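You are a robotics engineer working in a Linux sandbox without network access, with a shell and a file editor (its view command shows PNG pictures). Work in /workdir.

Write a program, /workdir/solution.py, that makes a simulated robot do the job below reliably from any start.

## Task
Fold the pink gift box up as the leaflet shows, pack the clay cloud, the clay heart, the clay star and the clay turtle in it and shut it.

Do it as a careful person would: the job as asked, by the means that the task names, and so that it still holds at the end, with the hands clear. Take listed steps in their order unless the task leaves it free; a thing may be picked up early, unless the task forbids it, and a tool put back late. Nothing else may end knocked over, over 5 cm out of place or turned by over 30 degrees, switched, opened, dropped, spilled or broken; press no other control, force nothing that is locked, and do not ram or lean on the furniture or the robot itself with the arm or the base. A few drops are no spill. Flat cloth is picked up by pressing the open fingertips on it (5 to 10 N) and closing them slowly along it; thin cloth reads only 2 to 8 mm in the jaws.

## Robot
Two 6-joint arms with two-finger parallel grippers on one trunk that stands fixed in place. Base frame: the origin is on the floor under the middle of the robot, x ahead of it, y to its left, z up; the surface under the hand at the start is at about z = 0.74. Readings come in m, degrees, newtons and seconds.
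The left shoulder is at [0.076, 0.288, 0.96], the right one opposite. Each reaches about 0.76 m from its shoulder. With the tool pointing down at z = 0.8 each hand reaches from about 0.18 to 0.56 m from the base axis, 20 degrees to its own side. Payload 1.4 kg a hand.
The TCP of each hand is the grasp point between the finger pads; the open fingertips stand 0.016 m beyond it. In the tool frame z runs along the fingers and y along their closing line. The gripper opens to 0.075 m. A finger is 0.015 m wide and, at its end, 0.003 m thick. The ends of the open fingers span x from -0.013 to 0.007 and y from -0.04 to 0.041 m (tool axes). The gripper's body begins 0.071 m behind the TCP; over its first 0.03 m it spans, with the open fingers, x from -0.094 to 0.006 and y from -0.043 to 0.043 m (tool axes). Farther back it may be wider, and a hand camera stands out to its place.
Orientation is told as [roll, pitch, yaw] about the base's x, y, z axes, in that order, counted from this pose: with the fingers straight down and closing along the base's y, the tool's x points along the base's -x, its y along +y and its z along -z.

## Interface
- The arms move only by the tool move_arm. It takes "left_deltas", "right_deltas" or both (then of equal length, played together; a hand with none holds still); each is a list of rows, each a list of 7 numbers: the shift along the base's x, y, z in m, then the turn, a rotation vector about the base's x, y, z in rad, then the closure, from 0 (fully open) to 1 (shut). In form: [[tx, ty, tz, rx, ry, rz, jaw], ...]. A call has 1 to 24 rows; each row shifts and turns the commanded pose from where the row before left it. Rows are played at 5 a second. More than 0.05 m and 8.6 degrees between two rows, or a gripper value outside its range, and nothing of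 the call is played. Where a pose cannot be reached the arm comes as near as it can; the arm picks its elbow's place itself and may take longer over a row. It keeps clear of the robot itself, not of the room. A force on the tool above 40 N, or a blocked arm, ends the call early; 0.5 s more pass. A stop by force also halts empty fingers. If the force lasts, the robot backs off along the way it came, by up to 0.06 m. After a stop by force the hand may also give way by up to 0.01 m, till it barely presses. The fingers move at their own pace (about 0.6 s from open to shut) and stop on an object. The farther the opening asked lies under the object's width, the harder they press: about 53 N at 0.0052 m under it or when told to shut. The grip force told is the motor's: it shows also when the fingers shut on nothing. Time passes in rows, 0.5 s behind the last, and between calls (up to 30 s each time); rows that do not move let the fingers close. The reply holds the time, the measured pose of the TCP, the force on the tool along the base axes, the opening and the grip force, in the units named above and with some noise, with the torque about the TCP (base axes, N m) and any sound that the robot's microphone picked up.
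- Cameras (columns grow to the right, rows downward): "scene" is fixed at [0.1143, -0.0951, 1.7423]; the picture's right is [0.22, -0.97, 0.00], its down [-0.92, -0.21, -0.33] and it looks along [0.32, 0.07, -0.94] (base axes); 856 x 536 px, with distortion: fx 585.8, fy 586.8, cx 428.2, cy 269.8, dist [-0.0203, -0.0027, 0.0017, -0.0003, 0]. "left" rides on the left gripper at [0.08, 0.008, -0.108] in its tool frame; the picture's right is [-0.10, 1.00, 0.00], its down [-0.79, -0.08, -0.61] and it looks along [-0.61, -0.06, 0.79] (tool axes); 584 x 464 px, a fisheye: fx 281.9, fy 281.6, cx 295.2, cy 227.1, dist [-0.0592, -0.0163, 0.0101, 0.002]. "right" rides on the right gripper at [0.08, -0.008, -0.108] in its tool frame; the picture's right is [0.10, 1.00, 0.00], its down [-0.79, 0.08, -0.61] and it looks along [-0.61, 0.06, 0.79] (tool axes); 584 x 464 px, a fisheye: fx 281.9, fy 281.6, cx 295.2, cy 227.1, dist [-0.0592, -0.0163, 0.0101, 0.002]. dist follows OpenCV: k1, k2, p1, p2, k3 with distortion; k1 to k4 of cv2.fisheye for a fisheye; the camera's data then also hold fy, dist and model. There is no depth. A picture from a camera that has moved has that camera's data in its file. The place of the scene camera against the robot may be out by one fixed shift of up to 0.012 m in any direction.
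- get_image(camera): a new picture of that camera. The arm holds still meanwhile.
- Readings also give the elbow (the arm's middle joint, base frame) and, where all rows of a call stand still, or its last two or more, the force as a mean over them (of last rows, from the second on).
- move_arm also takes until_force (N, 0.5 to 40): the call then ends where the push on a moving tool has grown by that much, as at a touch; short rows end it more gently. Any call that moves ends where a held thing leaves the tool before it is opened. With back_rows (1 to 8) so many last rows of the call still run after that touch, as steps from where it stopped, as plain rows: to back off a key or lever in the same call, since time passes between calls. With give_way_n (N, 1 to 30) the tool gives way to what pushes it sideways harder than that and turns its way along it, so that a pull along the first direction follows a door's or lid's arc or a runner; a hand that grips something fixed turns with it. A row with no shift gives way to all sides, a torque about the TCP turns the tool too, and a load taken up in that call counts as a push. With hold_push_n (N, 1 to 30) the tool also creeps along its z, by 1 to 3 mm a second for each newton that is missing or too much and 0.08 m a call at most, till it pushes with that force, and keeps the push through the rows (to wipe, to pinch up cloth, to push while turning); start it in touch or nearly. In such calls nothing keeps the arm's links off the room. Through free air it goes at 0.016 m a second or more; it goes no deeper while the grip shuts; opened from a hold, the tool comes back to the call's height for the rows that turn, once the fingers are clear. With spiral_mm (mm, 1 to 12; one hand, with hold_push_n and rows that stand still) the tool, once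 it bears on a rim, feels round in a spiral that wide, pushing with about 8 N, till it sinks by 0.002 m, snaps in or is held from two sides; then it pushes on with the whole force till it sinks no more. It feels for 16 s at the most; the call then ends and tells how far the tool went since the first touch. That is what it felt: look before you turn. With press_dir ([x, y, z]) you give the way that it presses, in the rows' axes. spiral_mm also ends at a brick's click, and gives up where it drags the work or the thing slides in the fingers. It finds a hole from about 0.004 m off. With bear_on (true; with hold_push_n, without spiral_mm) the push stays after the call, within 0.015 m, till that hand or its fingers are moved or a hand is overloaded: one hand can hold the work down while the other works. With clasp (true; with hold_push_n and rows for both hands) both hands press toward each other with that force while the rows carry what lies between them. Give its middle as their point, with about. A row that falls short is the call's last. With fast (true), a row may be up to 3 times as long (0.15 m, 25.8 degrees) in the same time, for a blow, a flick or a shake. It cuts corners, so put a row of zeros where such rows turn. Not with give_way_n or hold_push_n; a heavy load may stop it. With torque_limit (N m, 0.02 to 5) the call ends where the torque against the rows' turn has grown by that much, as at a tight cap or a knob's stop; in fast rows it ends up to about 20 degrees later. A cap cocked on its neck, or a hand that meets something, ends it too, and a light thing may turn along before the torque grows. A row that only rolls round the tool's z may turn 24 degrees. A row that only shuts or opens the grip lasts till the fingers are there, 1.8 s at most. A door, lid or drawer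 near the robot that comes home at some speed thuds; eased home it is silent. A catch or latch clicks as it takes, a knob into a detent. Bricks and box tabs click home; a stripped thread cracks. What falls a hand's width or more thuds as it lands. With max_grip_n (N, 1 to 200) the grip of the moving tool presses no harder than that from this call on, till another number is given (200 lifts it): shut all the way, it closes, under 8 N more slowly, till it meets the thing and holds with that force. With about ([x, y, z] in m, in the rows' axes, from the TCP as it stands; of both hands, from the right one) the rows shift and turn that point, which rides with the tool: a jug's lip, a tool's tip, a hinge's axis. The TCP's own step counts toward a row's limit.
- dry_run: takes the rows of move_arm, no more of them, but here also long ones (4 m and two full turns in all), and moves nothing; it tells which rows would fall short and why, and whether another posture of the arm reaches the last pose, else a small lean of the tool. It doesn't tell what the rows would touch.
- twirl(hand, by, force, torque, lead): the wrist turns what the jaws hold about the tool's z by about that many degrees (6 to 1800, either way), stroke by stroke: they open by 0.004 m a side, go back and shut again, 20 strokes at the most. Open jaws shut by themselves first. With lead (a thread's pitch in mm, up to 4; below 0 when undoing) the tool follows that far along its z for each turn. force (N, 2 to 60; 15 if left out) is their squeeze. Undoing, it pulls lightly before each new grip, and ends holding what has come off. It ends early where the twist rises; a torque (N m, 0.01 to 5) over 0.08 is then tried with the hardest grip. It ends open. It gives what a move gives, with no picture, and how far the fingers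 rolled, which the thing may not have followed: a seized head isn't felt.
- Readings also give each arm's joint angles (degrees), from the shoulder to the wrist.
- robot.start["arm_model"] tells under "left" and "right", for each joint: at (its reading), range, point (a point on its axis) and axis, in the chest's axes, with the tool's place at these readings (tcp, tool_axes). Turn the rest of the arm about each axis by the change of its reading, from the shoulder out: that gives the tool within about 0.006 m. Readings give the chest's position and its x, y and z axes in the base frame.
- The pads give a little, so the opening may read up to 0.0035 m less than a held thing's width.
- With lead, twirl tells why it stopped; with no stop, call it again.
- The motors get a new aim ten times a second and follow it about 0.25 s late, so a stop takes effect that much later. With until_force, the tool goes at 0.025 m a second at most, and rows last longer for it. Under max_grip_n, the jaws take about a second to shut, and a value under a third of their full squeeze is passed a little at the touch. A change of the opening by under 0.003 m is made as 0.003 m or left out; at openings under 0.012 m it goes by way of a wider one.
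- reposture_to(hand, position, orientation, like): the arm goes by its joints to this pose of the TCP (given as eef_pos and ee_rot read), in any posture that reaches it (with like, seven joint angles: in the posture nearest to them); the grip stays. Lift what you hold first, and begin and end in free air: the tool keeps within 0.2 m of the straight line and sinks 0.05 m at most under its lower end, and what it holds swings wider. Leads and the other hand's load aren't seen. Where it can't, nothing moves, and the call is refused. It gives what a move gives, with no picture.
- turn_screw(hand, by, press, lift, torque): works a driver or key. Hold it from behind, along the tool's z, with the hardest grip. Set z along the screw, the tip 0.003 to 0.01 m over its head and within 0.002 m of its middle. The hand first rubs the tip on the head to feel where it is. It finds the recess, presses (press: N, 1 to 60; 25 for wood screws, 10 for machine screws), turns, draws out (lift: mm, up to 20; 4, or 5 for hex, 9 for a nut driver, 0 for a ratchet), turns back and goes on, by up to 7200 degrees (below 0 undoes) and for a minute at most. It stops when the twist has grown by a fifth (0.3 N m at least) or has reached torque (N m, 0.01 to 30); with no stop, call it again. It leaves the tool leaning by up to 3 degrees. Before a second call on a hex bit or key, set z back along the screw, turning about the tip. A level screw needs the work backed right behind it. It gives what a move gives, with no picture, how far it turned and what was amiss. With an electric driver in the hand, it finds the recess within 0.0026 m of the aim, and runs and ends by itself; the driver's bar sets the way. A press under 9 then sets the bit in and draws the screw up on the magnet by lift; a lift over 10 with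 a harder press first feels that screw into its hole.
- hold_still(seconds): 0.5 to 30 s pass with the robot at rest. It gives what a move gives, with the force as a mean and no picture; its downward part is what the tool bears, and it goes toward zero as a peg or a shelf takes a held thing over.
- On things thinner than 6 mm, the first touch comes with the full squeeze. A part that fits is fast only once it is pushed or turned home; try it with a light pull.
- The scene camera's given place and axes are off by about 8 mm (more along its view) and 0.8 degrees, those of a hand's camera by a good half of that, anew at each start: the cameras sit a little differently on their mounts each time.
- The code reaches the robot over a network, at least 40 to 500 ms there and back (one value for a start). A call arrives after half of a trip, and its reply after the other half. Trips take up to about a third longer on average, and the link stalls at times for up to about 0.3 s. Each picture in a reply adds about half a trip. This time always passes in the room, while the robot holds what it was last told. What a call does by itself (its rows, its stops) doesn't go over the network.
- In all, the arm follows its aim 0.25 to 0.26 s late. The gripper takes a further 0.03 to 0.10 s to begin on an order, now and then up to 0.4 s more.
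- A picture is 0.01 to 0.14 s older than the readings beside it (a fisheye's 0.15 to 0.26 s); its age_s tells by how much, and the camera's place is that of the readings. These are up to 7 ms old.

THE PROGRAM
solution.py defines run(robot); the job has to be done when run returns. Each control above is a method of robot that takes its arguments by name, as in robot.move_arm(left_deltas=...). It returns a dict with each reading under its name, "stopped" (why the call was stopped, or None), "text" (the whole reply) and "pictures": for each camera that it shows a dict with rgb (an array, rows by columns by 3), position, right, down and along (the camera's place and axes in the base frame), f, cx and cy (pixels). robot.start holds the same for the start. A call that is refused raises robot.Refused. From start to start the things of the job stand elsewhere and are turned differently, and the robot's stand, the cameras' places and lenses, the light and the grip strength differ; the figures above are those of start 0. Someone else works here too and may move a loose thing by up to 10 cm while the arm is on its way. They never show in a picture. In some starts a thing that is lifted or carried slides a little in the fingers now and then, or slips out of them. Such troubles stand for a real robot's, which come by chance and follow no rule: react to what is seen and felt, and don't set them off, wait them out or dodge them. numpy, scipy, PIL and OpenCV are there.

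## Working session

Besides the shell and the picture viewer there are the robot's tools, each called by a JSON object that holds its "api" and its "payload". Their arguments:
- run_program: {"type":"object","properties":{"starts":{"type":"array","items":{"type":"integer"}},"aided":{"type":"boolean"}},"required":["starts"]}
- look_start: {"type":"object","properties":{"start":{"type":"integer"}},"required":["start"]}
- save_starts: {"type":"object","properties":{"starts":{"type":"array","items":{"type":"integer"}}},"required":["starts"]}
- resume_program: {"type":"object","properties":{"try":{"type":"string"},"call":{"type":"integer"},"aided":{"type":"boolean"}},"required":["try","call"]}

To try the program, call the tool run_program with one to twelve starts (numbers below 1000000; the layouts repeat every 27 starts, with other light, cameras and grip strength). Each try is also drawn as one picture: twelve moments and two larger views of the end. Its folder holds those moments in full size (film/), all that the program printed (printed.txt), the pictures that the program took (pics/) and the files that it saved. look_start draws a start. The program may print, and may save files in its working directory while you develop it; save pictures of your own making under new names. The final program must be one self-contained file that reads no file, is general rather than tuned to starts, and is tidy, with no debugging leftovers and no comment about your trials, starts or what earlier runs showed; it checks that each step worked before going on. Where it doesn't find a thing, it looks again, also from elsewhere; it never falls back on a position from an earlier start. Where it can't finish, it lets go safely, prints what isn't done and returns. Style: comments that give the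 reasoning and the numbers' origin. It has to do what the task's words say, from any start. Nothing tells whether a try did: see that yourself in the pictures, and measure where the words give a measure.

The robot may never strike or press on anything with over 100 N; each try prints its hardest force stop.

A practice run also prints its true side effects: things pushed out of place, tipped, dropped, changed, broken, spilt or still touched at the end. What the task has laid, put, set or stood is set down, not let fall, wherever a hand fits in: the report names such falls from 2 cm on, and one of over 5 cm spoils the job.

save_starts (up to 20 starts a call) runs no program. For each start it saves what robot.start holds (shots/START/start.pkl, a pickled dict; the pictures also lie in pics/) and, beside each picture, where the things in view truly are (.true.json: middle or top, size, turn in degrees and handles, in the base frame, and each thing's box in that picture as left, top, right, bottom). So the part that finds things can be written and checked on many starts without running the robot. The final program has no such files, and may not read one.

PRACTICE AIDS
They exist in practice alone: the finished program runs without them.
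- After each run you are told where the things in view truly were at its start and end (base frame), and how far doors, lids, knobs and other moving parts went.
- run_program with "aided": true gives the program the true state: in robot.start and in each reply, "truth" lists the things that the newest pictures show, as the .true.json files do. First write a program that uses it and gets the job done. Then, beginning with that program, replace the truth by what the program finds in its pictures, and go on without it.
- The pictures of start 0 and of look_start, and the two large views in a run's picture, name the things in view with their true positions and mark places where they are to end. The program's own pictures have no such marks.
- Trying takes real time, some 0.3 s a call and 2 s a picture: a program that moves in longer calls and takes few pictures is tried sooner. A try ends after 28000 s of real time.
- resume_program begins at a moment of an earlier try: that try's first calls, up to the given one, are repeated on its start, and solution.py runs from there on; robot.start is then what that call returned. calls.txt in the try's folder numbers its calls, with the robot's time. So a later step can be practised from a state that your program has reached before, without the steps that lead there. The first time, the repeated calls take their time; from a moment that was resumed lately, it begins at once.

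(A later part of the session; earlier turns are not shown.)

{"api": "run_program", "payload": {"starts": [216,217,222,223,225,226,227,228,229,232,234,235], "aided": false}}

```text
start 216: the program ran to its end; ended at 1674 s after 757 calls; force stops 0; side effects: none; picture: runs/088_start216/film.png
truly, at the start (base frame, m): pink gift box middle [0.353, -0.079, 0.741], turned -87.0 degrees; clay cloud middle [0.467, 0.232, 0.749], turned -117.0 degrees; pink gift box inside top [0.354, -0.079, 0.743], turned -87.0 degrees; clay heart middle [0.505, 0.09, 0.749], turned -57.0 degrees; clay star middle [0.49, -0.348, 0.749], turned -131.0 degrees; clay turtle middle [0.666, -0.236, 0.749], turned 84.0 degrees; pink gift box right side middle [0.357, -0.181, 0.741], turned to -0.0 degrees (shut 90.0, open 0.0); pink gift box right front ear middle [0.25, -0.186, 0.741], turned to -0.0 degrees (shut 90.0, open 0.0); pink gift box right back ear middle [0.464, -0.176, 0.741], turned to 0.0 degrees (shut 90.0, open 0.0); pink gift box front wall middle [0.245, -0.084, 0.741], turned to -0.0 degrees (shut 90.0, open 0.0); pink gift box left front ear middle [0.241, 0.018, 0.741], turned to -0.0 degrees (shut 90.0, open 0.0); pink gift box wall top middle [0.217, -0.085, 0.741], turned to -0.0 degrees (shut 90.0, open 0.0); pink gift box back wall middle [0.46, -0.074, 0.741], turned to -0.0 degrees (shut 90.0, open 0.0); pink gift box left side middle [0.348, 0.023, 0.741], turned to -0.0 degrees (shut 90.0, open 0.0); pink gift box inner wall middle [0.188, -0.087, 0.741], turned to 0.0 degrees (shut 90.0, open 0.0); pink gift box right lid wing middle [0.569, -0.161, 0.741], turned to 0.0 degrees (shut 90.0, open 0.0)
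truly, at the end (base frame, m): pink gift box middle [0.408, -0.029, 0.741], turned 4.0 degrees; pink gift box wall top middle [0.414, -0.107, 0.793], turned to 87.6 degrees (shut 90.0, open 0.0); pink gift box front wall middle [0.414, -0.111, 0.767], turned to 89.4 degrees (shut 90.0, open 0.0); pink gift box lid flap middle [0.413, -0.099, 0.774], turned to 87.8 degrees (shut 90.0, open 0.0); pink gift box inner wall middle [0.413, -0.104, 0.768], turned to 91.6 degrees (shut 90.0, open 0.0); pink gift box left side middle [0.331, -0.034, 0.767], turned to 89.5 degrees (shut 90.0, open 0.0); pink gift box left lid wing middle [0.337, -0.03, 0.774], turned to 92.3 degrees (shut 90.0, open 0.0); pink gift box left back ear middle [0.354, 0.046, 0.767], turned to 89.4 degrees (shut 90.0, open 0.0); pink gift box back wall middle [0.402, 0.053, 0.767], turned to 87.5 degrees (shut 90.0, open 0.0); pink gift box lid middle [0.408, -0.022, 0.793], turned to 91.8 degrees (shut 90.0, open 0.0); pink gift box right side middle [0.485, -0.024, 0.767], turned to 89.5 degrees (shut 90.0, open 0.0); box leaflet middle [0.682, 0.263, 0.873], turned -88.0 degrees
truly, parts that move: pink gift box right side turns from 90 (shut) to 0 (open) degrees: -0 at the start, -1 to 147.1 on the way, 89.5 at the end; pink gift box right front ear turns from 90 (shut) to 0 (open) degrees: -0 at the start, -25 to 142 on the way, 89.6 at the end; pink gift box right back ear turns from 90 (shut) to 0 (open) degrees: 0 at the start, -25.4 to 150.4 on the way, 89.4 at the end; pink gift box front wall turns from 90 (shut) to 0 (open) degrees: -0 at the start, -5.4 to 90.6 on the way, 89.4 at the end; pink gift box left front ear turns from 90 (shut) to 0 (open) degrees: -0 at the start, -54.6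 to 141.8 on the way, 89.6 at the end; pink gift box wall top turns from 90 (shut) to 0 (open) degrees: -0 at the start, -0 to 97.9 on the way, 87.6 at the end; pink gift box back wall turns from 90 (shut) to 0 (open) degrees: -0 at the start, -0.2 to 90.5 on the way, 87.5 at the end; pink gift box left side turns from 90 (shut) to 0 (open) degrees: -0 at the start, -0 to 153.5 on the way, 89.5 at the end
Trouble in packing the cloud: the cloud is not in the left hand
The box is folded, packed and shut.

start 217: the program ran to its end; ended at 1529 s after 688 calls; force stops 2, the hardest at 40 N; side effects: none; picture: runs/088_start217/film.png
truly, at the start (base frame, m): pink gift box middle [0.334, -0.034, 0.741], turned -106.0 degrees; clay cloud middle [0.365, 0.286, 0.749], turned -68.0 degrees; pink gift box inside top [0.335, -0.034, 0.743], turned -106.0 degrees; clay heart middle [0.432, 0.156, 0.749], turned 53.0 degrees; clay star middle [0.586, -0.293, 0.749], turned 86.0 degrees; clay turtle middle [0.5, -0.25, 0.749], turned -169.0 degrees; pink gift box left front ear middle [0.257, 0.093, 0.741], turned to -0.0 degrees (shut 90.0, open 0.0); pink gift box left side middle [0.361, 0.064, 0.741], turned to -0.0 degrees (shut 90.0, open 0.0); pink gift box front wall middle [0.23, -0.005, 0.741], turned to -0.0 degrees (shut 90.0, open 0.0); pink gift box wall top middle [0.202, 0.002, 0.741], turned to -0.0 degrees (shut 90.0, open 0.0); pink gift box inner wall middle [0.175, 0.01, 0.741], turned to 0.0 degrees (shut 90.0, open 0.0); pink gift box left back ear middle [0.464, 0.036, 0.741], turned to 0.0 degrees (shut 90.0, open 0.0); pink gift box back wall middle [0.437, -0.063, 0.741], turned to -0.0 degrees (shut 90.0, open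 0.0); pink gift box right front ear middle [0.203, -0.104, 0.741], turned to -0.0 degrees (shut 90.0, open 0.0); pink gift box right side middle [0.306, -0.132, 0.741], turned to -0.0 degrees (shut 90.0, open 0.0); pink gift box left lid wing middle [0.563, -0.003, 0.741], turned to 0.0 degrees (shut 90.0, open 0.0)
truly, at the end (base frame, m): pink gift box wall top middle [0.376, -0.146, 0.793], turned to 82.5 degrees (shut 90.0, open 0.0); pink gift box front wall middle [0.376, -0.149, 0.767], turned to 89.5 degrees (shut 90.0, open 0.0); pink gift box lid flap middle [0.378, -0.138, 0.774], turned to 88.1 degrees (shut 90.0, open 0.0); pink gift box inner wall middle [0.377, -0.142, 0.768], turned to 96.7 degrees (shut 90.0, open 0.0); pink gift box left lid wing middle [0.316, -0.056, 0.774], turned to 92.3 degrees (shut 90.0, open 0.0); pink gift box left side middle [0.31, -0.059, 0.767], turned to 90.0 degrees (shut 90.0, open 0.0); pink gift box lid middle [0.387, -0.061, 0.794], turned to 91.5 degrees (shut 90.0, open 0.0); pink gift box left back ear middle [0.348, 0.016, 0.767], turned to 89.5 degrees (shut 90.0, open 0.0); pink gift box right side middle [0.462, -0.078, 0.767], turned to 89.5 degrees (shut 90.0, open 0.0); pink gift box back wall middle [0.396, 0.014, 0.767], turned to 87.4 degrees (shut 90.0, open 0.0); box leaflet middle [0.65, 0.285, 0.873], turned -101.0 degrees
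truly, parts that move: pink gift box left front ear turns from 90 (shut) to 0 (open) degrees: -0 at the start, -30.9 to 142.1 on the way, 89.6 at the end; pink gift box left side turns from 90 (shut) to 0 (open) degrees: -0 at the start, -0 to 149.4 on the way, 90 at the end; pink gift box front wall turns from 90 (shut) to 0 (open) degrees: -0 at the start, -3.9 to 91.3 on the way, 89.5 at the end; pink gift box wall top turns from 90 (shut) to 0 (open) degrees: -0 at the start, -0 to 97.8 on the way, 82.5 at the end; pink gift box inner wall turns from 90 (shut) to 0 (open) degrees: 0 at the start, 0 to 112.2 on the way, 96.7 at the end; pink gift box left back ear turns from 90 (shut) to 0 (open) degrees: 0 at the start, -31.4 to 143.6 on the way, 89.5 at the end; pink gift box back wall turns from 90 (shut) to 0 (open) degrees: -0 at the start, -0.7 to 90.5 on the way, 87.4 at the end; pink gift box right front ear turns from 90 (shut) to 0 (open) degrees: -0 at the start, -27.8 to 141.9 on the way, 89.6 at the end
Trouble in raising the first side: stopped in row 7 (left hand): the force on the tool passed its limit at 40 N (the readings are from after the stop); the commanded pose is now the measured one
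The box is folded, packed and shut.

start 222: the program ran to its end; ended at 1671 s after 686 calls; force stops 1, the hardest at 40 N; side effects: none; picture: runs/088_start222/film.png
truly, at the start (base frame, m): pink gift box middle [0.41, -0.146, 0.741], turned -101.0 degrees; clay cloud middle [0.503, 0.07, 0.749], turned -137.0 degrees; pink gift box inside top [0.412, -0.147, 0.743], turned -101.0 degrees; clay heart middle [0.493, 0.162, 0.749], turned 46.0 degrees; clay star middle [0.595, -0.347, 0.749], turned 174.0 degrees; clay turtle middle [0.474, -0.352, 0.749], turned -176.0 degrees; pink gift box right front ear middle [0.285, -0.225, 0.741], turned to -0.0 degrees (shut 90.0, open 0.0); pink gift box left front ear middle [0.325, -0.025, 0.741], turned to -0.0 degrees (shut 90.0, open 0.0); pink gift box right side middle [0.39, -0.246, 0.741], turned to -0.0 degrees (shut 90.0, open 0.0); pink gift box front wall middle [0.305, -0.125, 0.741], turned to -0.0 degrees (shut 90.0, open 0.0); pink gift box wall top middle [0.277, -0.119, 0.741], turned to -0.0 degrees (shut 90.0, open 0.0); pink gift box inner wall middle [0.249, -0.114, 0.741], turned to 0.0 degrees (shut 90.0, open 0.0); pink gift box left side middle [0.431, -0.046, 0.741], turned to -0.0 degrees (shut 90.0, open 0.0); pink gift box right back ear middle [0.495, -0.267, 0.741], turned to 0.0 degrees (shut 90.0, open 0.0); pink gift box back wall middle [0.516, -0.168, 0.741], turned to -0.0 degrees (shut 90.0, open 0.0); pink gift box left back ear middle [0.535, -0.068, 0.741], turned to 0.0 degrees (shut 90.0, open 0.0)
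truly, at the end (base frame, m): pink gift box wall top middle [0.389, -0.151, 0.793], turned to 88.6 degrees (shut 90.0, open 0.0); pink gift box front wall middle [0.389, -0.154, 0.767], turned to 89.4 degrees (shut 90.0, open 0.0); pink gift box inner wall middle [0.39, -0.147, 0.767], turned to 90.6 degrees (shut 90.0, open 0.0); pink gift box left side middle [0.327, -0.06, 0.767], turned to 90.4 degrees (shut 90.0, open 0.0); pink gift box left lid wing middle [0.333, -0.057, 0.769], turned to 92.0 degrees (shut 90.0, open 0.0); pink gift box lid middle [0.403, -0.066, 0.789], turned to 94.8 degrees (shut 90.0, open 0.0); pink gift box left back ear middle [0.368, 0.012, 0.767], turned to 89.5 degrees (shut 90.0, open 0.0); pink gift box right side middle [0.478, -0.086, 0.767], turned to 89.7 degrees (shut 90.0, open 0.0); pink gift box back wall middle [0.416, 0.008, 0.767], turned to 87.7 degrees (shut 90.0, open 0.0)
truly, parts that move: pink gift box right front ear turns from 90 (shut) to 0 (open) degrees: -0 at the start, -27.9 to 141.1 on the way, 89.6 at the end; pink gift box left front ear turns from 90 (shut) to 0 (open) degrees: -0 at the start, -19.5 to 141.7 on the way, 89.6 at the end; pink gift box right side turns from 90 (shut) to 0 (open) degrees: -0 at the start, -0 to 148.5 on the way, 89.7 at the end; pink gift box front wall turns from 90 (shut) to 0 (open) degrees: -0 at the start, -1.2 to 91.8 on the way, 89.4 at the end; pink gift box wall top turns from 90 (shut) to 0 (open) degrees: -0 at the start, -0 to 97.1 on the way, 88.6 at the end; pink gift box inner wall turns from 90 (shut) to 0 (open) degrees: 0 at the start, -0.7 to 108.2 on the way, 90.6 at the end; pink gift box left side turns from 90 (shut) to 0 (open) degrees: -0 at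 the start, -0 to 143.2 on the way, 90.4 at the end; pink gift box right back ear turns from 90 (shut) to 0 (open) degrees: 0 at the start, -28.3 to 142.3 on the way, 89.5 at the end
Trouble in raising the first side: the right hand has no hold of the card
The box is folded, packed and shut.

start 223: the program ran to its end; ended at 1848 s after 857 calls; force stops 0; side effects: none; picture: runs/088_start223/film.png
truly, at the start (base frame, m): pink gift box middle [0.335, -0.003, 0.741], turned -127.0 degrees; clay cloud middle [0.517, 0.167, 0.749], turned -125.0 degrees; pink gift box inside top [0.336, -0.004, 0.743], turned -127.0 degrees; clay heart middle [0.41, 0.205, 0.749], turned -56.0 degrees; clay star middle [0.319, -0.287, 0.749], turned -116.0 degrees; clay turtle middle [0.531, -0.312, 0.749], turned -20.0 degrees; pink gift box right back ear middle [0.359, -0.149, 0.741], turned to 0.0 degrees (shut 90.0, open 0.0); pink gift box left side middle [0.396, 0.079, 0.741], turned to -0.0 degrees (shut 90.0, open 0.0); pink gift box left front ear middle [0.309, 0.143, 0.741], turned to -0.0 degrees (shut 90.0, open 0.0); pink gift box front wall middle [0.248, 0.061, 0.741], turned to -0.0 degrees (shut 90.0, open 0.0); pink gift box wall top middle [0.225, 0.078, 0.741], turned to -0.0 degrees (shut 90.0, open 0.0); pink gift box right lid wing middle [0.45, -0.203, 0.741], turned to 0.0 degrees (shut 90.0, open 0.0); pink gift box inner wall middle [0.202, 0.095, 0.741], turned to 0.0 degrees (shut 90.0, open 0.0); pink gift box right side middle [0.274, -0.085, 0.741], turned to -0.0 degrees (shut 90.0, open 0.0); pink gift box back wall middle [0.421, -0.067, 0.741], turned to -0.0 degrees (shut 90.0, open 0.0); pink gift box left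 back ear middle [0.481, 0.015, 0.741], turned to 0.0 degrees (shut 90.0, open 0.0)
truly, at the end (base frame, m): pink gift box left back ear middle [0.37, 0.124, 0.766], turned to 89.5 degrees (shut 90.0, open 0.0); pink gift box back wall middle [0.418, 0.126, 0.767], turned to 87.6 degrees (shut 90.0, open 0.0); pink gift box left lid wing middle [0.342, 0.052, 0.772], turned to 91.7 degrees (shut 90.0, open 0.0); pink gift box left side middle [0.337, 0.048, 0.767], turned to 91.5 degrees (shut 90.0, open 0.0); pink gift box wall top middle [0.408, -0.035, 0.793], turned to 88.0 degrees (shut 90.0, open 0.0); pink gift box lid middle [0.413, 0.05, 0.792], turned to 93.1 degrees (shut 90.0, open 0.0); pink gift box front wall middle [0.408, -0.038, 0.767], turned to 89.5 degrees (shut 90.0, open 0.0); pink gift box inner wall middle [0.408, -0.031, 0.768], turned to 91.2 degrees (shut 90.0, open 0.0); pink gift box lid flap middle [0.408, -0.027, 0.77], turned to 86.6 degrees (shut 90.0, open 0.0); pink gift box right side middle [0.489, 0.039, 0.767], turned to 90.6 degrees (shut 90.0, open 0.0)
truly, parts that move: pink gift box right back ear turns from 90 (shut) to 0 (open) degrees: 0 at the start, -19.8 to 146.3 on the way, 89.5 at the end; pink gift box left side turns from 90 (shut) to 0 (open) degrees: -0 at the start, -0 to 149.9 on the way, 91.5 at the end; pink gift box left front ear turns from 90 (shut) to 0 (open) degrees: -0 at the start, -33 to 140.7 on the way, 89.6 at the end; pink gift box front wall turns from 90 (shut) to 0 (open) degrees: -0 at the start, -0 to 92.8 on the way, 89.5 at the end; pink gift box wall top turns from 90 (shut) to 0 (open) degrees: -0 at the start, -0 to 98 on the way, 88 at the end; pink gift box right lid wing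 turns from 90 (shut) to 0 (open) degrees: 0 at the start, 0 to 155.5 on the way, 91.5 at the end; pink gift box inner wall turns from 90 (shut) to 0 (open) degrees: 0 at the start, 0 to 111.3 on the way, 91.2 at the end; pink gift box right side turns from 90 (shut) to 0 (open) degrees: -0 at the start, -0 to 143.3 on the way, 90.6 at the end
Trouble in putting the star aside: the star is not in the right hand
Trouble in putting the turtle aside: the turtle is not in the right hand
Trouble in putting the turtle aside: stopped in row 6 (left hand): the held thing left the tool; the commanded pose is now the measured one
Trouble in raising the first side: the blank slips off the finger
Trouble in raising the right side: no way to reach it
Trouble in shutting the lid: the lid does not come along
The box is folded, packed and shut.

start 225: the program ran to its end; ended at 1755 s after 698 calls; force stops 0; side effects: none; picture: runs/088_start225/film.png
truly, at the start (base frame, m): pink gift box middle [0.364, -0.062, 0.741], turned -93.0 degrees; clay cloud middle [0.415, 0.217, 0.749], turned 173.0 degrees; pink gift box inside top [0.365, -0.062, 0.743], turned -93.0 degrees; clay heart middle [0.53, 0.111, 0.749], turned 108.0 degrees; clay star middle [0.685, -0.208, 0.749], turned 128.0 degrees; clay turtle middle [0.528, -0.243, 0.749], turned 2.0 degrees; pink gift box right side middle [0.358, -0.164, 0.741], turned to -0.0 degrees (shut 90.0, open 0.0); pink gift box left side middle [0.37, 0.04, 0.741], turned to -0.0 degrees (shut 90.0, open 0.0); pink gift box left front ear middle [0.263, 0.047, 0.741], turned to -0.0 degrees (shut 90.0, open 0.0); pink gift box right back ear middle [0.464, -0.17, 0.741], turned to 0.0 degrees (shut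 90.0, open 0.0); pink gift box right front ear middle [0.25, -0.157, 0.741], turned to -0.0 degrees (shut 90.0, open 0.0); pink gift box back wall middle [0.471, -0.068, 0.741], turned to -0.0 degrees (shut 90.0, open 0.0); pink gift box front wall middle [0.257, -0.055, 0.741], turned to -0.0 degrees (shut 90.0, open 0.0); pink gift box left back ear middle [0.476, 0.034, 0.741], turned to 0.0 degrees (shut 90.0, open 0.0); pink gift box wall top middle [0.228, -0.054, 0.741], turned to -0.0 degrees (shut 90.0, open 0.0); pink gift box inner wall middle [0.199, -0.052, 0.741], turned to 0.0 degrees (shut 90.0, open 0.0)
truly, at the end (base frame, m): pink gift box left back ear middle [0.412, 0.08, 0.767], turned to 89.5 degrees (shut 90.0, open 0.0); pink gift box back wall middle [0.461, 0.081, 0.767], turned to 87.7 degrees (shut 90.0, open 0.0); pink gift box wall top middle [0.451, -0.08, 0.793], turned to 82.4 degrees (shut 90.0, open 0.0); pink gift box left lid wing middle [0.385, 0.008, 0.769], turned to 92.7 degrees (shut 90.0, open 0.0); pink gift box front wall middle [0.45, -0.083, 0.767], turned to 89.5 degrees (shut 90.0, open 0.0); pink gift box left side middle [0.379, 0.004, 0.767], turned to 89.7 degrees (shut 90.0, open 0.0); pink gift box inner wall middle [0.451, -0.076, 0.768], turned to 96.7 degrees (shut 90.0, open 0.0); pink gift box lid flap middle [0.451, -0.071, 0.765], turned to 85.0 degrees (shut 90.0, open 0.0); pink gift box lid middle [0.456, 0.006, 0.789], turned to 94.8 degrees (shut 90.0, open 0.0)
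truly, parts that move: pink gift box right side turns from 90 (shut) to 0 (open) degrees: -0 at the start, -0.1 to 148.4 on the way, 90.2 at the end; pink gift box left side turns from 90 (shut) to 0 (open) degrees: -0 at the start, -0 to 144 on the way, 89.7 at the end; pink gift box left front ear turns from 90 (shut) to 0 (open) degrees: -0 at the start, -16.9 to 141 on the way, 89.6 at the end; pink gift box right back ear turns from 90 (shut) to 0 (open) degrees: 0 at the start, -27.9 to 151.8 on the way, 89.5 at the end; pink gift box right front ear turns from 90 (shut) to 0 (open) degrees: -0 at the start, -27.8 to 141 on the way, 89.6 at the end; pink gift box back wall turns from 90 (shut) to 0 (open) degrees: -0 at the start, -1.8 to 90.5 on the way, 87.7 at the end; pink gift box front wall turns from 90 (shut) to 0 (open) degrees: -0 at the start, -4.2 to 92.2 on the way, 89.5 at the end; pink gift box left back ear turns from 90 (shut) to 0 (open) degrees: 0 at the start, -17.2 to 148 on the way, 89.5 at the end
The box is folded, packed and shut.

start 226: the program ran to its end; ended at 1417 s after 641 calls; force stops 0; side effects: none; picture: runs/088_start226/film.png
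truly, at the start (base frame, m): pink gift box middle [0.394, -0.111, 0.741], turned -95.0 degrees; clay cloud middle [0.327, 0.147, 0.749], turned 72.0 degrees; pink gift box inside top [0.396, -0.111, 0.743], turned -95.0 degrees; clay heart middle [0.469, 0.308, 0.749], turned 124.0 degrees; clay star middle [0.545, -0.301, 0.749], turned -6.0 degrees; clay turtle middle [0.653, -0.307, 0.749], turned 171.0 degrees; pink gift box left front ear middle [0.297, 0.001, 0.741], turned to -0.0 degrees (shut 90.0, open 0.0); pink gift box left side middle [0.404, -0.009, 0.741], turned to -0.0 degrees (shut 90.0, open 0.0); pink gift box wall top middle [0.259, -0.098, 0.741], turned to -0.0 degrees (shut 90.0, open 0.0); pink gift box inner wall middle [0.23, -0.095, 0.741], turned to 0.0 degrees (shut 90.0, open 0.0); pink gift box front wall middle [0.287, -0.1, 0.741], turned to -0.0 degrees (shut 90.0, open 0.0); pink gift box left back ear middle [0.51, -0.019, 0.741], turned to 0.0 degrees (shut 90.0, open 0.0); pink gift box right front ear middle [0.278, -0.202, 0.741], turned to -0.0 degrees (shut 90.0, open 0.0); pink gift box right side middle [0.385, -0.212, 0.741], turned to -0.0 degrees (shut 90.0, open 0.0); pink gift box back wall middle [0.501, -0.121, 0.741], turned to -0.0 degrees (shut 90.0, open 0.0); pink gift box right back ear middle [0.491, -0.222, 0.741], turned to 0.0 degrees (shut 90.0, open 0.0)
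truly, at the end (base frame, m): pink gift box wall top middle [0.404, -0.136, 0.793], turned to 84.7 degrees (shut 90.0, open 0.0); pink gift box front wall middle [0.404, -0.139, 0.767], turned to 89.5 degrees (shut 90.0, open 0.0); pink gift box inner wall middle [0.405, -0.132, 0.768], turned to 94.5 degrees (shut 90.0, open 0.0); pink gift box lid flap middle [0.406, -0.127, 0.769], turned to 86.4 degrees (shut 90.0, open 0.0); pink gift box left side middle [0.339, -0.048, 0.767], turned to 89.5 degrees (shut 90.0, open 0.0); pink gift box left lid wing middle [0.345, -0.044, 0.771], turned to 92.0 degrees (shut 90.0, open 0.0); pink gift box lid middle [0.416, -0.051, 0.791], turned to 93.4 degrees (shut 90.0, open 0.0); pink gift box left back ear middle [0.377, 0.026, 0.767], turned to 89.4 degrees (shut 90.0, open 0.0); pink gift box back wall middle [0.425, 0.024, 0.767], turned to 87.6 degrees (shut 90.0, open 0.0); pink gift box right side middle [0.49, -0.068, 0.767], turned to 90.6 degrees (shut 90.0, open 0.0); box leaflet middle [0.692, 0.314, 0.873], turned -93.0 degrees
truly, parts that move: pink gift box left front ear turns from 90 (shut) to 0 (open) degrees: -0 at the start, -13.2 to 141.9 on the way, 89.6 at the end; pink gift box left side turns from 90 (shut) to 0 (open) degrees: -0 at the start, -0 to 141 on the way, 89.5 at the end; pink gift box wall top turns from 90 (shut) to 0 (open) degrees: -0 at the start, -0 to 96.7 on the way, 84.7 at the end; pink gift box inner wall turns from 90 (shut) to 0 (open) degrees: 0 at the start, -0.1 to 111.1 on the way, 94.5 at the end; pink gift box front wall turns from 90 (shut) to 0 (open) degrees: -0 at the start, -2.2 to 92.3 on the way, 89.5 at the end; pink gift box left back ear turns from 90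 (shut) to 0 (open) degrees: 0 at the start, -13.2 to 151.3 on the way, 89.4 at the end; pink gift box right front ear turns from 90 (shut) to 0 (open) degrees: -0 at the start, -26.9 to 142.5 on the way, 89.6 at the end; pink gift box right side turns from 90 (shut) to 0 (open) degrees: -0 at the start, -0.3 to 147.8 on the way, 90.6 at the end
The box is folded, packed and shut.

start 227: the program ran to its end; ended at 1657 s after 724 calls; force stops 0; side effects: none; picture: runs/088_start227/film.png
truly, at the start (base frame, m): pink gift box middle [0.322, -0.081, 0.741], turned -82.0 degrees; clay cloud middle [0.437, 0.138, 0.749], turned -151.0 degrees; pink gift box inside top [0.324, -0.08, 0.743], turned -82.0 degrees; clay heart middle [0.405, 0.301, 0.749], turned 158.0 degrees; clay star middle [0.625, -0.194, 0.749], turned 111.0 degrees; clay turtle middle [0.697, -0.259, 0.749], turned 144.0 degrees; pink gift box right side middle [0.337, -0.182, 0.741], turned to -0.0 degrees (shut 90.0, open 0.0); pink gift box right front ear middle [0.23, -0.197, 0.741], turned to -0.0 degrees (shut 90.0, open 0.0); pink gift box left side middle [0.307, 0.02, 0.741], turned to -0.0 degrees (shut 90.0, open 0.0); pink gift box front wall middle [0.216, -0.096, 0.741], turned to -0.0 degrees (shut 90.0, open 0.0); pink gift box wall top middle [0.187, -0.1, 0.741], turned to -0.0 degrees (shut 90.0, open 0.0); pink gift box left back ear middle [0.413, 0.036, 0.741], turned to 0.0 degrees (shut 90.0, open 0.0); pink gift box inner wall middle [0.159, -0.104, 0.741], turned to 0.0 degrees (shut 90.0, open 0.0); pink gift box left front ear middle [0.201, 0.005, 0.741], turned to -0.0 degrees (shut 90.0, open 0.0); pink gift box right back ear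 middle [0.442, -0.166, 0.741], turned to 0.0 degrees (shut 90.0, open 0.0); pink gift box back wall middle [0.428, -0.065, 0.741], turned to -0.0 degrees (shut 90.0, open 0.0)
truly, at the end (base frame, m): pink gift box wall top middle [0.356, -0.14, 0.793], turned to 86.5 degrees (shut 90.0, open 0.0); pink gift box front wall middle [0.355, -0.143, 0.767], turned to 89.4 degrees (shut 90.0, open 0.0); pink gift box inner wall middle [0.356, -0.136, 0.768], turned to 92.6 degrees (shut 90.0, open 0.0); pink gift box lid flap middle [0.357, -0.132, 0.768], turned to 86.0 degrees (shut 90.0, open 0.0); pink gift box left side middle [0.292, -0.051, 0.767], turned to 89.8 degrees (shut 90.0, open 0.0); pink gift box left lid wing middle [0.297, -0.047, 0.771], turned to 91.5 degrees (shut 90.0, open 0.0); pink gift box lid middle [0.368, -0.055, 0.791], turned to 93.7 degrees (shut 90.0, open 0.0); pink gift box right side middle [0.443, -0.074, 0.767], turned to 89.8 degrees (shut 90.0, open 0.0); pink gift box left back ear middle [0.331, 0.022, 0.767], turned to 89.5 degrees (shut 90.0, open 0.0); pink gift box back wall middle [0.379, 0.02, 0.767], turned to 87.6 degrees (shut 90.0, open 0.0); box leaflet middle [0.653, 0.297, 0.873], turned -94.0 degrees
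truly, parts that move: pink gift box right side turns from 90 (shut) to 0 (open) degrees: -0 at the start, -0.4 to 146.8 on the way, 89.8 at the end; pink gift box right front ear turns from 90 (shut) to 0 (open) degrees: -0 at the start, -24 to 141.9 on the way, 89.6 at the end; pink gift box left side turns from 90 (shut) to 0 (open) degrees: -0 at the start, -0 to 148 on the way, 89.8 at the end; pink gift box front wall turns from 90 (shut) to 0 (open) degrees: -0 at the start, -7.8 to 90.8 on the way, 89.4 at the end; pink gift box wall top turns from 90 (shut) to 0 (open) degrees: -0 at the start, -0 to 97.7 on the way, 86.5 at the end; pink gift box left back ear turns from 90 (shut) to 0 (open) degrees: 0 at the start, -27.7 to 149.9 on the way, 89.5 at the end; pink gift box inner wall turns from 90 (shut) to 0 (open) degrees: 0 at the start, -1.1 to 111.1 on the way, 92.6 at the end; pink gift box left front ear turns from 90 (shut) to 0 (open) degrees: -0 at the start, -27.3 to 142.4 on the way, 89.6 at the end
The box is folded, packed and shut.

start 228: the program ran to its end; ended at 1649 s after 723 calls; force stops 0; side effects: none; picture: runs/088_start228/film.png
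truly, at the start (base frame, m): pink gift box middle [0.406, -0.143, 0.741], turned -85.0 degrees; clay cloud middle [0.368, 0.254, 0.749], turned 153.0 degrees; pink gift box inside top [0.408, -0.143, 0.743], turned -85.0 degrees; clay heart middle [0.412, 0.124, 0.749], turned 179.0 degrees; clay star middle [0.576, -0.316, 0.749], turned 61.0 degrees; clay turtle middle [0.459, -0.327, 0.749], turned 26.0 degrees; pink gift box left front ear middle [0.291, -0.05, 0.741], turned to -0.0 degrees (shut 90.0, open 0.0); pink gift box left side middle [0.398, -0.041, 0.741], turned to -0.0 degrees (shut 90.0, open 0.0); pink gift box wall top middle [0.27, -0.154, 0.741], turned to -0.0 degrees (shut 90.0, open 0.0); pink gift box front wall middle [0.299, -0.152, 0.741], turned to -0.0 degrees (shut 90.0, open 0.0); pink gift box inner wall middle [0.242, -0.156, 0.741], turned to 0.0 degrees (shut 90.0, open 0.0); pink gift box left back ear middle [0.504, -0.033, 0.741], turned to 0.0 degrees (shut 90.0, open 0.0); pink gift box right front ear middle [0.307, -0.253, 0.741], turned to -0.0 degrees (shut 90.0, open 0.0); pink gift box back wall middle [0.513, -0.134, 0.741], turned to -0.0 degrees (shut 90.0, open 0.0); pink gift box right side middle [0.414, -0.245, 0.741], turned to -0.0 degrees (shut 90.0, open 0.0); pink gift box left lid wing middle [0.61, -0.034, 0.741], turned to 0.0 degrees (shut 90.0, open 0.0)
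truly, at the end (base frame, m): pink gift box wall top middle [0.343, -0.116, 0.793], turned to 86.3 degrees (shut 90.0, open 0.0); pink gift box front wall middle [0.343, -0.119, 0.767], turned to 89.5 degrees (shut 90.0, open 0.0); pink gift box inner wall middle [0.343, -0.112, 0.768], turned to 92.9 degrees (shut 90.0, open 0.0); pink gift box lid flap middle [0.344, -0.108, 0.771], turned to 87.0 degrees (shut 90.0, open 0.0); pink gift box left back ear middle [0.317, 0.046, 0.767], turned to 89.4 degrees (shut 90.0, open 0.0); pink gift box left side middle [0.278, -0.028, 0.767], turned to 89.7 degrees (shut 90.0, open 0.0); pink gift box left lid wing middle [0.283, -0.024, 0.772], turned to 91.4 degrees (shut 90.0, open 0.0); pink gift box back wall middle [0.365, 0.044, 0.767], turned to 87.5 degrees (shut 90.0, open 0.0); pink gift box lid middle [0.355, -0.031, 0.792], turned to 92.7 degrees (shut 90.0, open 0.0); pink gift box right side middle [0.429, -0.049, 0.767], turned to 90.9 degrees (shut 90.0, open 0.0); box leaflet middle [0.636, 0.275, 0.873], turned -84.0 degrees
truly, parts that move: pink gift box left front ear turns from 90 (shut) to 0 (open) degrees: -0 at the start, -25.3 to 142 on the way, 89.6 at the end; pink gift box left side turns from 90 (shut) to 0 (open) degrees: -0 at the start, -0 to 145.5 on the way, 89.7 at the end; pink gift box wall top turns from 90 (shut) to 0 (open) degrees: -0 at the start, -0 to 96.4 on the way, 86.3 at the end; pink gift box front wall turns from 90 (shut) to 0 (open) degrees: -0 at the start, -2.1 to 91.2 on the way, 89.5 at the end; pink gift box inner wall turns from 90 (shut) to 0 (open) degrees: 0 at the start, 0 to 110.6 on the way, 92.9 at the end; pink gift box left back ear turns from 90 (shut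) to 0 (open) degrees: 0 at the start, -25.3 to 151.2 on the way, 89.4 at the end; pink gift box right front ear turns from 90 (shut) to 0 (open) degrees: -0 at the start, -26.6 to 141.7 on the way, 89.6 at the end; pink gift box back wall turns from 90 (shut) to 0 (open) degrees: -0 at the start, -0 to 90.5 on the way, 87.5 at the end
Trouble in putting the star aside: stopped in row 9 (right hand): the held thing left the tool; the commanded pose is now the measured one
The box is folded, packed and shut.

start 229: the program ran to its end; ended at 1487 s after 654 calls; force stops 0; side effects: none; picture: runs/088_start229/film.png
truly, at the start (base frame, m): pink gift box middle [0.378, -0.087, 0.741], turned -105.0 degrees; clay cloud middle [0.455, 0.301, 0.749], turned -113.0 degrees; pink gift box inside top [0.38, -0.088, 0.743], turned -105.0 degrees; clay heart middle [0.412, 0.19, 0.749], turned -172.0 degrees; clay star middle [0.486, -0.284, 0.749], turned 160.0 degrees; clay turtle middle [0.418, -0.284, 0.749], turned 179.0 degrees; pink gift box right side middle [0.352, -0.186, 0.741], turned to -0.0 degrees (shut 90.0, open 0.0); pink gift box right front ear middle [0.248, -0.158, 0.741], turned to -0.0 degrees (shut 90.0, open 0.0); pink gift box right back ear middle [0.455, -0.213, 0.741], turned to 0.0 degrees (shut 90.0, open 0.0); pink gift box front wall middle [0.274, -0.06, 0.741], turned to -0.0 degrees (shut 90.0, open 0.0); pink gift box back wall middle [0.482, -0.115, 0.741], turned to -0.0 degrees (shut 90.0, open 0.0); pink gift box wall top middle [0.247, -0.052, 0.741], turned to -0.0 degrees (shut 90.0, open 0.0); pink gift box left front ear middle [0.3, 0.039, 0.741], turned to -0.0 degrees (shut 90.0, open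 0.0); pink gift box inner wall middle [0.219, -0.045, 0.741], turned to 0.0 degrees (shut 90.0, open 0.0); pink gift box left side middle [0.404, 0.012, 0.741], turned to -0.0 degrees (shut 90.0, open 0.0); pink gift box right lid wing middle [0.56, -0.23, 0.741], turned to 0.0 degrees (shut 90.0, open 0.0)
truly, at the end (base frame, m): pink gift box wall top middle [0.416, -0.123, 0.793], turned to 85.4 degrees (shut 90.0, open 0.0); pink gift box front wall middle [0.416, -0.127, 0.767], turned to 89.5 degrees (shut 90.0, open 0.0); pink gift box inner wall middle [0.416, -0.119, 0.768], turned to 93.8 degrees (shut 90.0, open 0.0); pink gift box left side middle [0.338, -0.047, 0.767], turned to 91.1 degrees (shut 90.0, open 0.0); pink gift box left lid wing middle [0.343, -0.043, 0.769], turned to 93.2 degrees (shut 90.0, open 0.0); pink gift box back wall middle [0.412, 0.037, 0.767], turned to 89.4 degrees (shut 90.0, open 0.0); pink gift box lid middle [0.414, -0.039, 0.789], turned to 93.1 degrees (shut 90.0, open 0.0); box leaflet middle [0.639, 0.324, 0.873], turned -99.0 degrees; pink gift box right side middle [0.491, -0.043, 0.767], turned to 89.5 degrees (shut 90.0, open 0.0)
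truly, parts that move: pink gift box right side turns from 90 (shut) to 0 (open) degrees: -0 at the start, -0.3 to 148.4 on the way, 89.5 at the end; pink gift box right front ear turns from 90 (shut) to 0 (open) degrees: -0 at the start, -27.8 to 142.1 on the way, 89.6 at the end; pink gift box right back ear turns from 90 (shut) to 0 (open) degrees: 0 at the start, -27.9 to 146.8 on the way, 89.6 at the end; pink gift box front wall turns from 90 (shut) to 0 (open) degrees: -0 at the start, -2.7 to 91.9 on the way, 89.5 at the end; pink gift box back wall turns from 90 (shut) to 0 (open) degrees: -0 at the start, -1 to 90.5 on the way, 89.4 at the end; pink gift box wall top turns from 90 (shut) to 0 (open) degrees: -0 at the start, -0.5 to 97 on the way, 85.4 at the end; pink gift box left front ear turns from 90 (shut) to 0 (open) degrees: -0 at the start, -8.1 to 141.7 on the way, 89.6 at the end; pink gift box inner wall turns from 90 (shut) to 0 (open) degrees: 0 at the start, -0.2 to 109.9 on the way, 93.8 at the end
The box is folded, packed and shut.

start 232: the program ran to its end; ended at 1457 s after 639 calls; force stops 1, the hardest at 40 N; side effects: none; picture: runs/088_start232/film.png
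truly, at the start (base frame, m): pink gift box middle [0.425, -0.007, 0.741], turned -93.0 degrees; clay cloud middle [0.34, 0.222, 0.749], turned -35.0 degrees; pink gift box inside top [0.427, -0.007, 0.743], turned -93.0 degrees; clay heart middle [0.467, 0.324, 0.749], turned -115.0 degrees; clay star middle [0.381, -0.269, 0.749], turned -31.0 degrees; clay turtle middle [0.458, -0.196, 0.749], turned -45.0 degrees; pink gift box left front ear middle [0.323, 0.101, 0.741], turned to -0.0 degrees (shut 90.0, open 0.0); pink gift box left side middle [0.431, 0.095, 0.741], turned to -0.0 degrees (shut 90.0, open 0.0); pink gift box right front ear middle [0.312, -0.103, 0.741], turned to -0.0 degrees (shut 90.0, open 0.0); pink gift box front wall middle [0.318, -0.001, 0.741], turned to -0.0 degrees (shut 90.0, open 0.0); pink gift box wall top middle [0.289, 0.001, 0.741], turned to -0.0 degrees (shut 90.0, open 0.0); pink gift box inner wall middle [0.261, 0.002, 0.741], turned to 0.0 degrees (shut 90.0, open 0.0); pink gift box left back ear middle [0.537, 0.089, 0.741], turned to 0.0 degrees (shut 90.0, open 0.0); pink gift box right side middle [0.419, -0.109, 0.741], turned to -0.0 degrees (shut 90.0, open 0.0); pink gift box back wall middle [0.532, -0.013, 0.741], turned to -0.0 degrees (shut 90.0, open 0.0); pink gift box left lid wing middle [0.642, 0.073, 0.741], turned to 0.0 degrees (shut 90.0, open 0.0)
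truly, at the end (base frame, m): pink gift box inside top [0.412, 0.018, 0.743], turned 3.0 degrees; pink gift box back wall middle [0.408, 0.098, 0.767], turned to 89.6 degrees (shut 90.0, open 0.0); pink gift box wall top middle [0.417, -0.062, 0.793], turned to 89.0 degrees (shut 90.0, open 0.0); pink gift box front wall middle [0.417, -0.065, 0.767], turned to 89.4 degrees (shut 90.0, open 0.0); pink gift box inner wall middle [0.417, -0.058, 0.767], turned to 90.2 degrees (shut 90.0, open 0.0); pink gift box lid flap middle [0.416, -0.054, 0.765], turned to 87.2 degrees (shut 90.0, open 0.0); pink gift box left lid wing middle [0.341, 0.015, 0.769], turned to 92.2 degrees (shut 90.0, open 0.0); pink gift box left side middle [0.336, 0.012, 0.767], turned to 89.9 degrees (shut 90.0, open 0.0); pink gift box lid middle [0.412, 0.022, 0.789], turned to 92.9 degrees (shut 90.0, open 0.0); pink gift box right side middle [0.489, 0.021, 0.767], turned to 89.5 degrees (shut 90.0, open 0.0)
truly, parts that move: pink gift box left front ear turns from 90 (shut) to 0 (open) degrees: -0 at the start, -24.3 to 141.3 on the way, 89.6 at the end; pink gift box left side turns from 90 (shut) to 0 (open) degrees: -0 at the start, -0.1 to 146.9 on the way, 89.9 at the end; pink gift box right front ear turns from 90 (shut) to 0 (open) degrees: -0 at the start, -19.3 to 140.6 on the way, 89.6 at the end; pink gift box front wall turns from 90 (shut) to 0 (open) degrees: -0 at the start, -4 to 92.8 on the way, 89.4 at the end; pink gift box wall top turns from 90 (shut) to 0 (open) degrees: -0 at the start, -0 to 97.1 on the way, 89 at the end; pink gift box inner wall turns from 90 (shut) to 0 (open) degrees: 0 at the start, 0 to 108.1 on the way, 90.2 at the end; pink gift box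 left back ear turns from 90 (shut) to 0 (open) degrees: 0 at the start, -24.6 to 150.4 on the way, 89.6 at the end; pink gift box right side turns from 90 (shut) to 0 (open) degrees: -0 at the start, -0 to 145 on the way, 89.5 at the end
The box is folded, packed and shut.

start 234: the program ran to its end; ended at 1588 s after 696 calls; force stops 0; side effects: none; picture: runs/088_start234/film.png
truly, at the start (base frame, m): pink gift box middle [0.363, -0.071, 0.741], turned -89.0 degrees; clay cloud middle [0.473, 0.233, 0.749], turned -168.0 degrees; pink gift box inside top [0.364, -0.071, 0.743], turned -89.0 degrees; clay heart middle [0.348, 0.13, 0.749], turned 173.0 degrees; clay star middle [0.62, -0.231, 0.749], turned -148.0 degrees; clay turtle middle [0.556, -0.3, 0.749], turned 151.0 degrees; pink gift box left front ear middle [0.253, 0.029, 0.741], turned to -0.0 degrees (shut 90.0, open 0.0); pink gift box left side middle [0.361, 0.031, 0.741], turned to -0.0 degrees (shut 90.0, open 0.0); pink gift box front wall middle [0.256, -0.073, 0.741], turned to -0.0 degrees (shut 90.0, open 0.0); pink gift box wall top middle [0.227, -0.073, 0.741], turned to -0.0 degrees (shut 90.0, open 0.0); pink gift box inner wall middle [0.198, -0.074, 0.741], turned to 0.0 degrees (shut 90.0, open 0.0); pink gift box right front ear middle [0.257, -0.175, 0.741], turned to -0.0 degrees (shut 90.0, open 0.0); pink gift box right side middle [0.365, -0.173, 0.741], turned to -0.0 degrees (shut 90.0, open 0.0); pink gift box left back ear middle [0.468, 0.033, 0.741], turned to 0.0 degrees (shut 90.0, open 0.0); pink gift box back wall middle [0.47, -0.069, 0.741], turned to -0.0 degrees (shut 90.0, open 0.0); pink gift box right back ear middle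 [0.472, -0.171, 0.741], turned to 0.0 degrees (shut 90.0, open 0.0)
truly, at the end (base frame, m): pink gift box wall top middle [0.388, -0.143, 0.793], turned to 83.3 degrees (shut 90.0, open 0.0); pink gift box front wall middle [0.388, -0.146, 0.767], turned to 89.5 degrees (shut 90.0, open 0.0); pink gift box inner wall middle [0.389, -0.139, 0.768], turned to 95.9 degrees (shut 90.0, open 0.0); pink gift box lid flap middle [0.39, -0.134, 0.769], turned to 86.4 degrees (shut 90.0, open 0.0); pink gift box left side middle [0.329, -0.05, 0.767], turned to 89.9 degrees (shut 90.0, open 0.0); pink gift box left lid wing middle [0.335, -0.047, 0.771], turned to 90.9 degrees (shut 90.0, open 0.0); pink gift box lid middle [0.405, -0.059, 0.791], turned to 93.4 degrees (shut 90.0, open 0.0); pink gift box right side middle [0.479, -0.081, 0.767], turned to 89.6 degrees (shut 90.0, open 0.0); pink gift box left back ear middle [0.373, 0.021, 0.767], turned to 89.5 degrees (shut 90.0, open 0.0); pink gift box back wall middle [0.421, 0.015, 0.767], turned to 87.6 degrees (shut 90.0, open 0.0)
truly, parts that move: pink gift box left front ear turns from 90 (shut) to 0 (open) degrees: -0 at the start, -12.9 to 141.8 on the way, 89.6 at the end; pink gift box left side turns from 90 (shut) to 0 (open) degrees: -0 at the start, -0 to 140.8 on the way, 89.9 at the end; pink gift box front wall turns from 90 (shut) to 0 (open) degrees: -0 at the start, -2.1 to 91.9 on the way, 89.5 at the end; pink gift box wall top turns from 90 (shut) to 0 (open) degrees: -0 at the start, -0 to 96.8 on the way, 83.3 at the end; pink gift box inner wall turns from 90 (shut) to 0 (open) degrees: 0 at the start, -0.3 to 110.8 on the way, 95.9 at the end; pink gift box right front ear turns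 from 90 (shut) to 0 (open) degrees: -0 at the start, -24 to 140.6 on the way, 89.6 at the end; pink gift box right side turns from 90 (shut) to 0 (open) degrees: -0 at the start, -0.3 to 146.8 on the way, 89.6 at the end; pink gift box left back ear turns from 90 (shut) to 0 (open) degrees: 0 at the start, -12.9 to 150.7 on the way, 89.5 at the end
Trouble in packing the cloud: no way to carry the cloud
The box is folded, packed and shut.

start 235: the program ran to its end; ended at 1446 s after 635 calls; force stops 0; side effects: none; picture: runs/088_start235/film.png
truly, at the start (base frame, m): pink gift box middle [0.35, 0.018, 0.741], turned -93.0 degrees; clay cloud middle [0.424, 0.207, 0.749], turned -146.0 degrees; pink gift box inside top [0.352, 0.018, 0.743], turned -93.0 degrees; clay heart middle [0.338, 0.32, 0.749], turned 172.0 degrees; clay star middle [0.479, -0.173, 0.749], turned -18.0 degrees; clay turtle middle [0.369, -0.171, 0.749], turned 141.0 degrees; pink gift box right side middle [0.344, -0.084, 0.741], turned to -0.0 degrees (shut 90.0, open 0.0); pink gift box left side middle [0.356, 0.12, 0.741], turned to -0.0 degrees (shut 90.0, open 0.0); pink gift box right front ear middle [0.237, -0.077, 0.741], turned to -0.0 degrees (shut 90.0, open 0.0); pink gift box left front ear middle [0.249, 0.126, 0.741], turned to -0.0 degrees (shut 90.0, open 0.0); pink gift box left back ear middle [0.462, 0.114, 0.741], turned to 0.0 degrees (shut 90.0, open 0.0); pink gift box right back ear middle [0.45, -0.09, 0.741], turned to 0.0 degrees (shut 90.0, open 0.0); pink gift box front wall middle [0.243, 0.025, 0.741], turned to -0.0 degrees (shut 90.0, open 0.0); pink gift box wall top middle [0.214, 0.026, 0.741], turned to -0.0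 degrees (shut 90.0, open 0.0); pink gift box inner wall middle [0.185, 0.028, 0.741], turned to 0.0 degrees (shut 90.0, open 0.0); pink gift box back wall middle [0.457, 0.012, 0.741], turned to -0.0 degrees (shut 90.0, open 0.0)
truly, at the end (base frame, m): pink gift box left back ear middle [0.361, 0.128, 0.767], turned to 89.4 degrees (shut 90.0, open 0.0); pink gift box back wall middle [0.408, 0.134, 0.767], turned to 87.6 degrees (shut 90.0, open 0.0); pink gift box left lid wing middle [0.34, 0.053, 0.772], turned to 92.2 degrees (shut 90.0, open 0.0); pink gift box left side middle [0.335, 0.048, 0.767], turned to 89.6 degrees (shut 90.0, open 0.0); pink gift box lid middle [0.411, 0.058, 0.792], turned to 93.1 degrees (shut 90.0, open 0.0); pink gift box wall top middle [0.415, -0.027, 0.793], turned to 88.0 degrees (shut 90.0, open 0.0); pink gift box right side middle [0.488, 0.054, 0.767], turned to 89.8 degrees (shut 90.0, open 0.0); pink gift box front wall middle [0.415, -0.03, 0.767], turned to 89.4 degrees (shut 90.0, open 0.0); pink gift box inner wall middle [0.414, -0.023, 0.768], turned to 91.2 degrees (shut 90.0, open 0.0); pink gift box lid flap middle [0.414, -0.019, 0.77], turned to 86.6 degrees (shut 90.0, open 0.0); box leaflet middle [0.662, 0.368, 0.873], turned -84.0 degrees
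truly, parts that move: pink gift box right side turns from 90 (shut) to 0 (open) degrees: -0 at the start, -0 to 148.4 on the way, 89.8 at the end; pink gift box left side turns from 90 (shut) to 0 (open) degrees: -0 at the start, -0.3 to 148.8 on the way, 89.6 at the end; pink gift box right front ear turns from 90 (shut) to 0 (open) degrees: -0 at the start, -27.8 to 140.8 on the way, 89.6 at the end; pink gift box left front ear turns from 90 (shut) to 0 (open) degrees: -0 at the start, -28.9 to 141.1 on the way, 89.6 at the end; pink gift box left back ear turns from 90 (shut) to 0 (open) degrees: 0 at the start, -29.4 to 150.8 on the way, 89.4 at the end; pink gift box right back ear turns from 90 (shut) to 0 (open) degrees: 0 at the start, -27.8 to 151.3 on the way, 89.5 at the end; pink gift box front wall turns from 90 (shut) to 0 (open) degrees: -0 at the start, -4.4 to 92.2 on the way, 89.4 at the end; pink gift box wall top turns from 90 (shut) to 0 (open) degrees: -0 at the start, -0 to 97.7 on the way, 88 at the end
The box is folded, packed and shut.
```

```bash
cd /workdir; cmp solution.py old/solution_088.py && echo same; cat /tmp/inside.py
```

```text
same
import sys,glob,os,cv2,numpy as np
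run=sys.argv[1]
tiles=[]
def score(im):
    hsv=cv2.cvtColor(im,cv2.COLOR_BGR2HSV); H,S,V=[hsv[...,i].astype(int) for i in range(3)]
    pink=(((H>160)|(H<8))&(S>50)&(S<150)&(V>50)).astype(np.uint8)
    pink=cv2.morphologyEx(pink,cv2.MORPH_OPEN,np.ones((5,5),np.uint8))
    n,l,st,_=cv2.connectedComponentsWithStats(pink)
    if n<2: return 0,None
    k=1+np.argmax(st[1:,4]); pts=np.argwhere(l==k)[:,::-1].astype(np.int32)
    hull=np.zeros(pink.shape,np.uint8); cv2.fillConvexPoly(hull,cv2.convexHull(pts),1)
    g=((H>40)&(H<90)&(S>70)&(V>25))&(hull>0); b=((H>92)&(H<135)&(S>25)&(V>60))&(hull>0); y=((H>14)&(H<35)&(S>150)&(V>70))&(hull>0); r=(((H>170)|(H<6))&(S>175)&(V>50))&(hull>0)
    c=[int(m.sum()) for m in (g,b,y,r)]
    return min(c),st[k]
for d in sorted(glob.glob(f'runs/{run}_start*')):
    fs=sorted(glob.glob(d+'/pics/*.png'),key=lambda f:int(os.path.basename(f).split('_')[0]))
    fs=fs[int(len(fs)*.6):]
    best=None
    for f in fs:
        im=cv2.imread(f); s,st=score(im)
        if best is None or s>best[0]: best=(s,f,st)
    im=cv2.imread(best[1]); x,y,w,h,_=best[2]
    im=im[max(0,y-10):y+h+10,max(0,x-10):x+w+10]
    k=min(320/im.shape[1],280/im.shape[0]); im=cv2.resize(im,None,fx=k,fy=k)
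    t=np.zeros((300,320,3),np.uint8); t[20:20+im.shape[0],:im.shape[1]]=im[:280,:320]
    cv2.putText(t,d.split('start')[1]+' '+os.path.basename(best[1])+' /'+os.path.basename(fs[-1])[:4],(2,14),0,.5,(255,255,255),1)
    tiles.append(t)
while len(tiles)%4: tiles.append(np.zeros_like(tiles[0]))
cv2.imwrite(f'/tmp/inside_{run}.png',np.vstack([np.hstack(tiles[i:i+4]) for i in range(0,len(tiles),4)]))
```

```bash
cd /workdir; python3 /tmp/inside.py 088; python3 - <<'E'
import glob,cv2,numpy as np
T=[]
for d in sorted(glob.glob('runs/088_start*')):
    im=cv2.imread(sorted(glob.glob(d+'/film/*.png'))[-1]); im=cv2.resize(im,(400,250),interpolation=cv2.INTER_AREA)
    cv2.putText(im,d[-3:],(4,20),0,.7,(0,0,0),2); T.append(im)
cv2.imwrite('/tmp/ends_088.png',np.vstack([np.hstack(T[i:i+4]) for i in range(0,12,4)]))
E
cmp solution.py old/solution_088.py && cmp solution.py runs/088_start235/solution.py && echo "solution.py is the tested file"
```

```text
solution.py is the tested file
```

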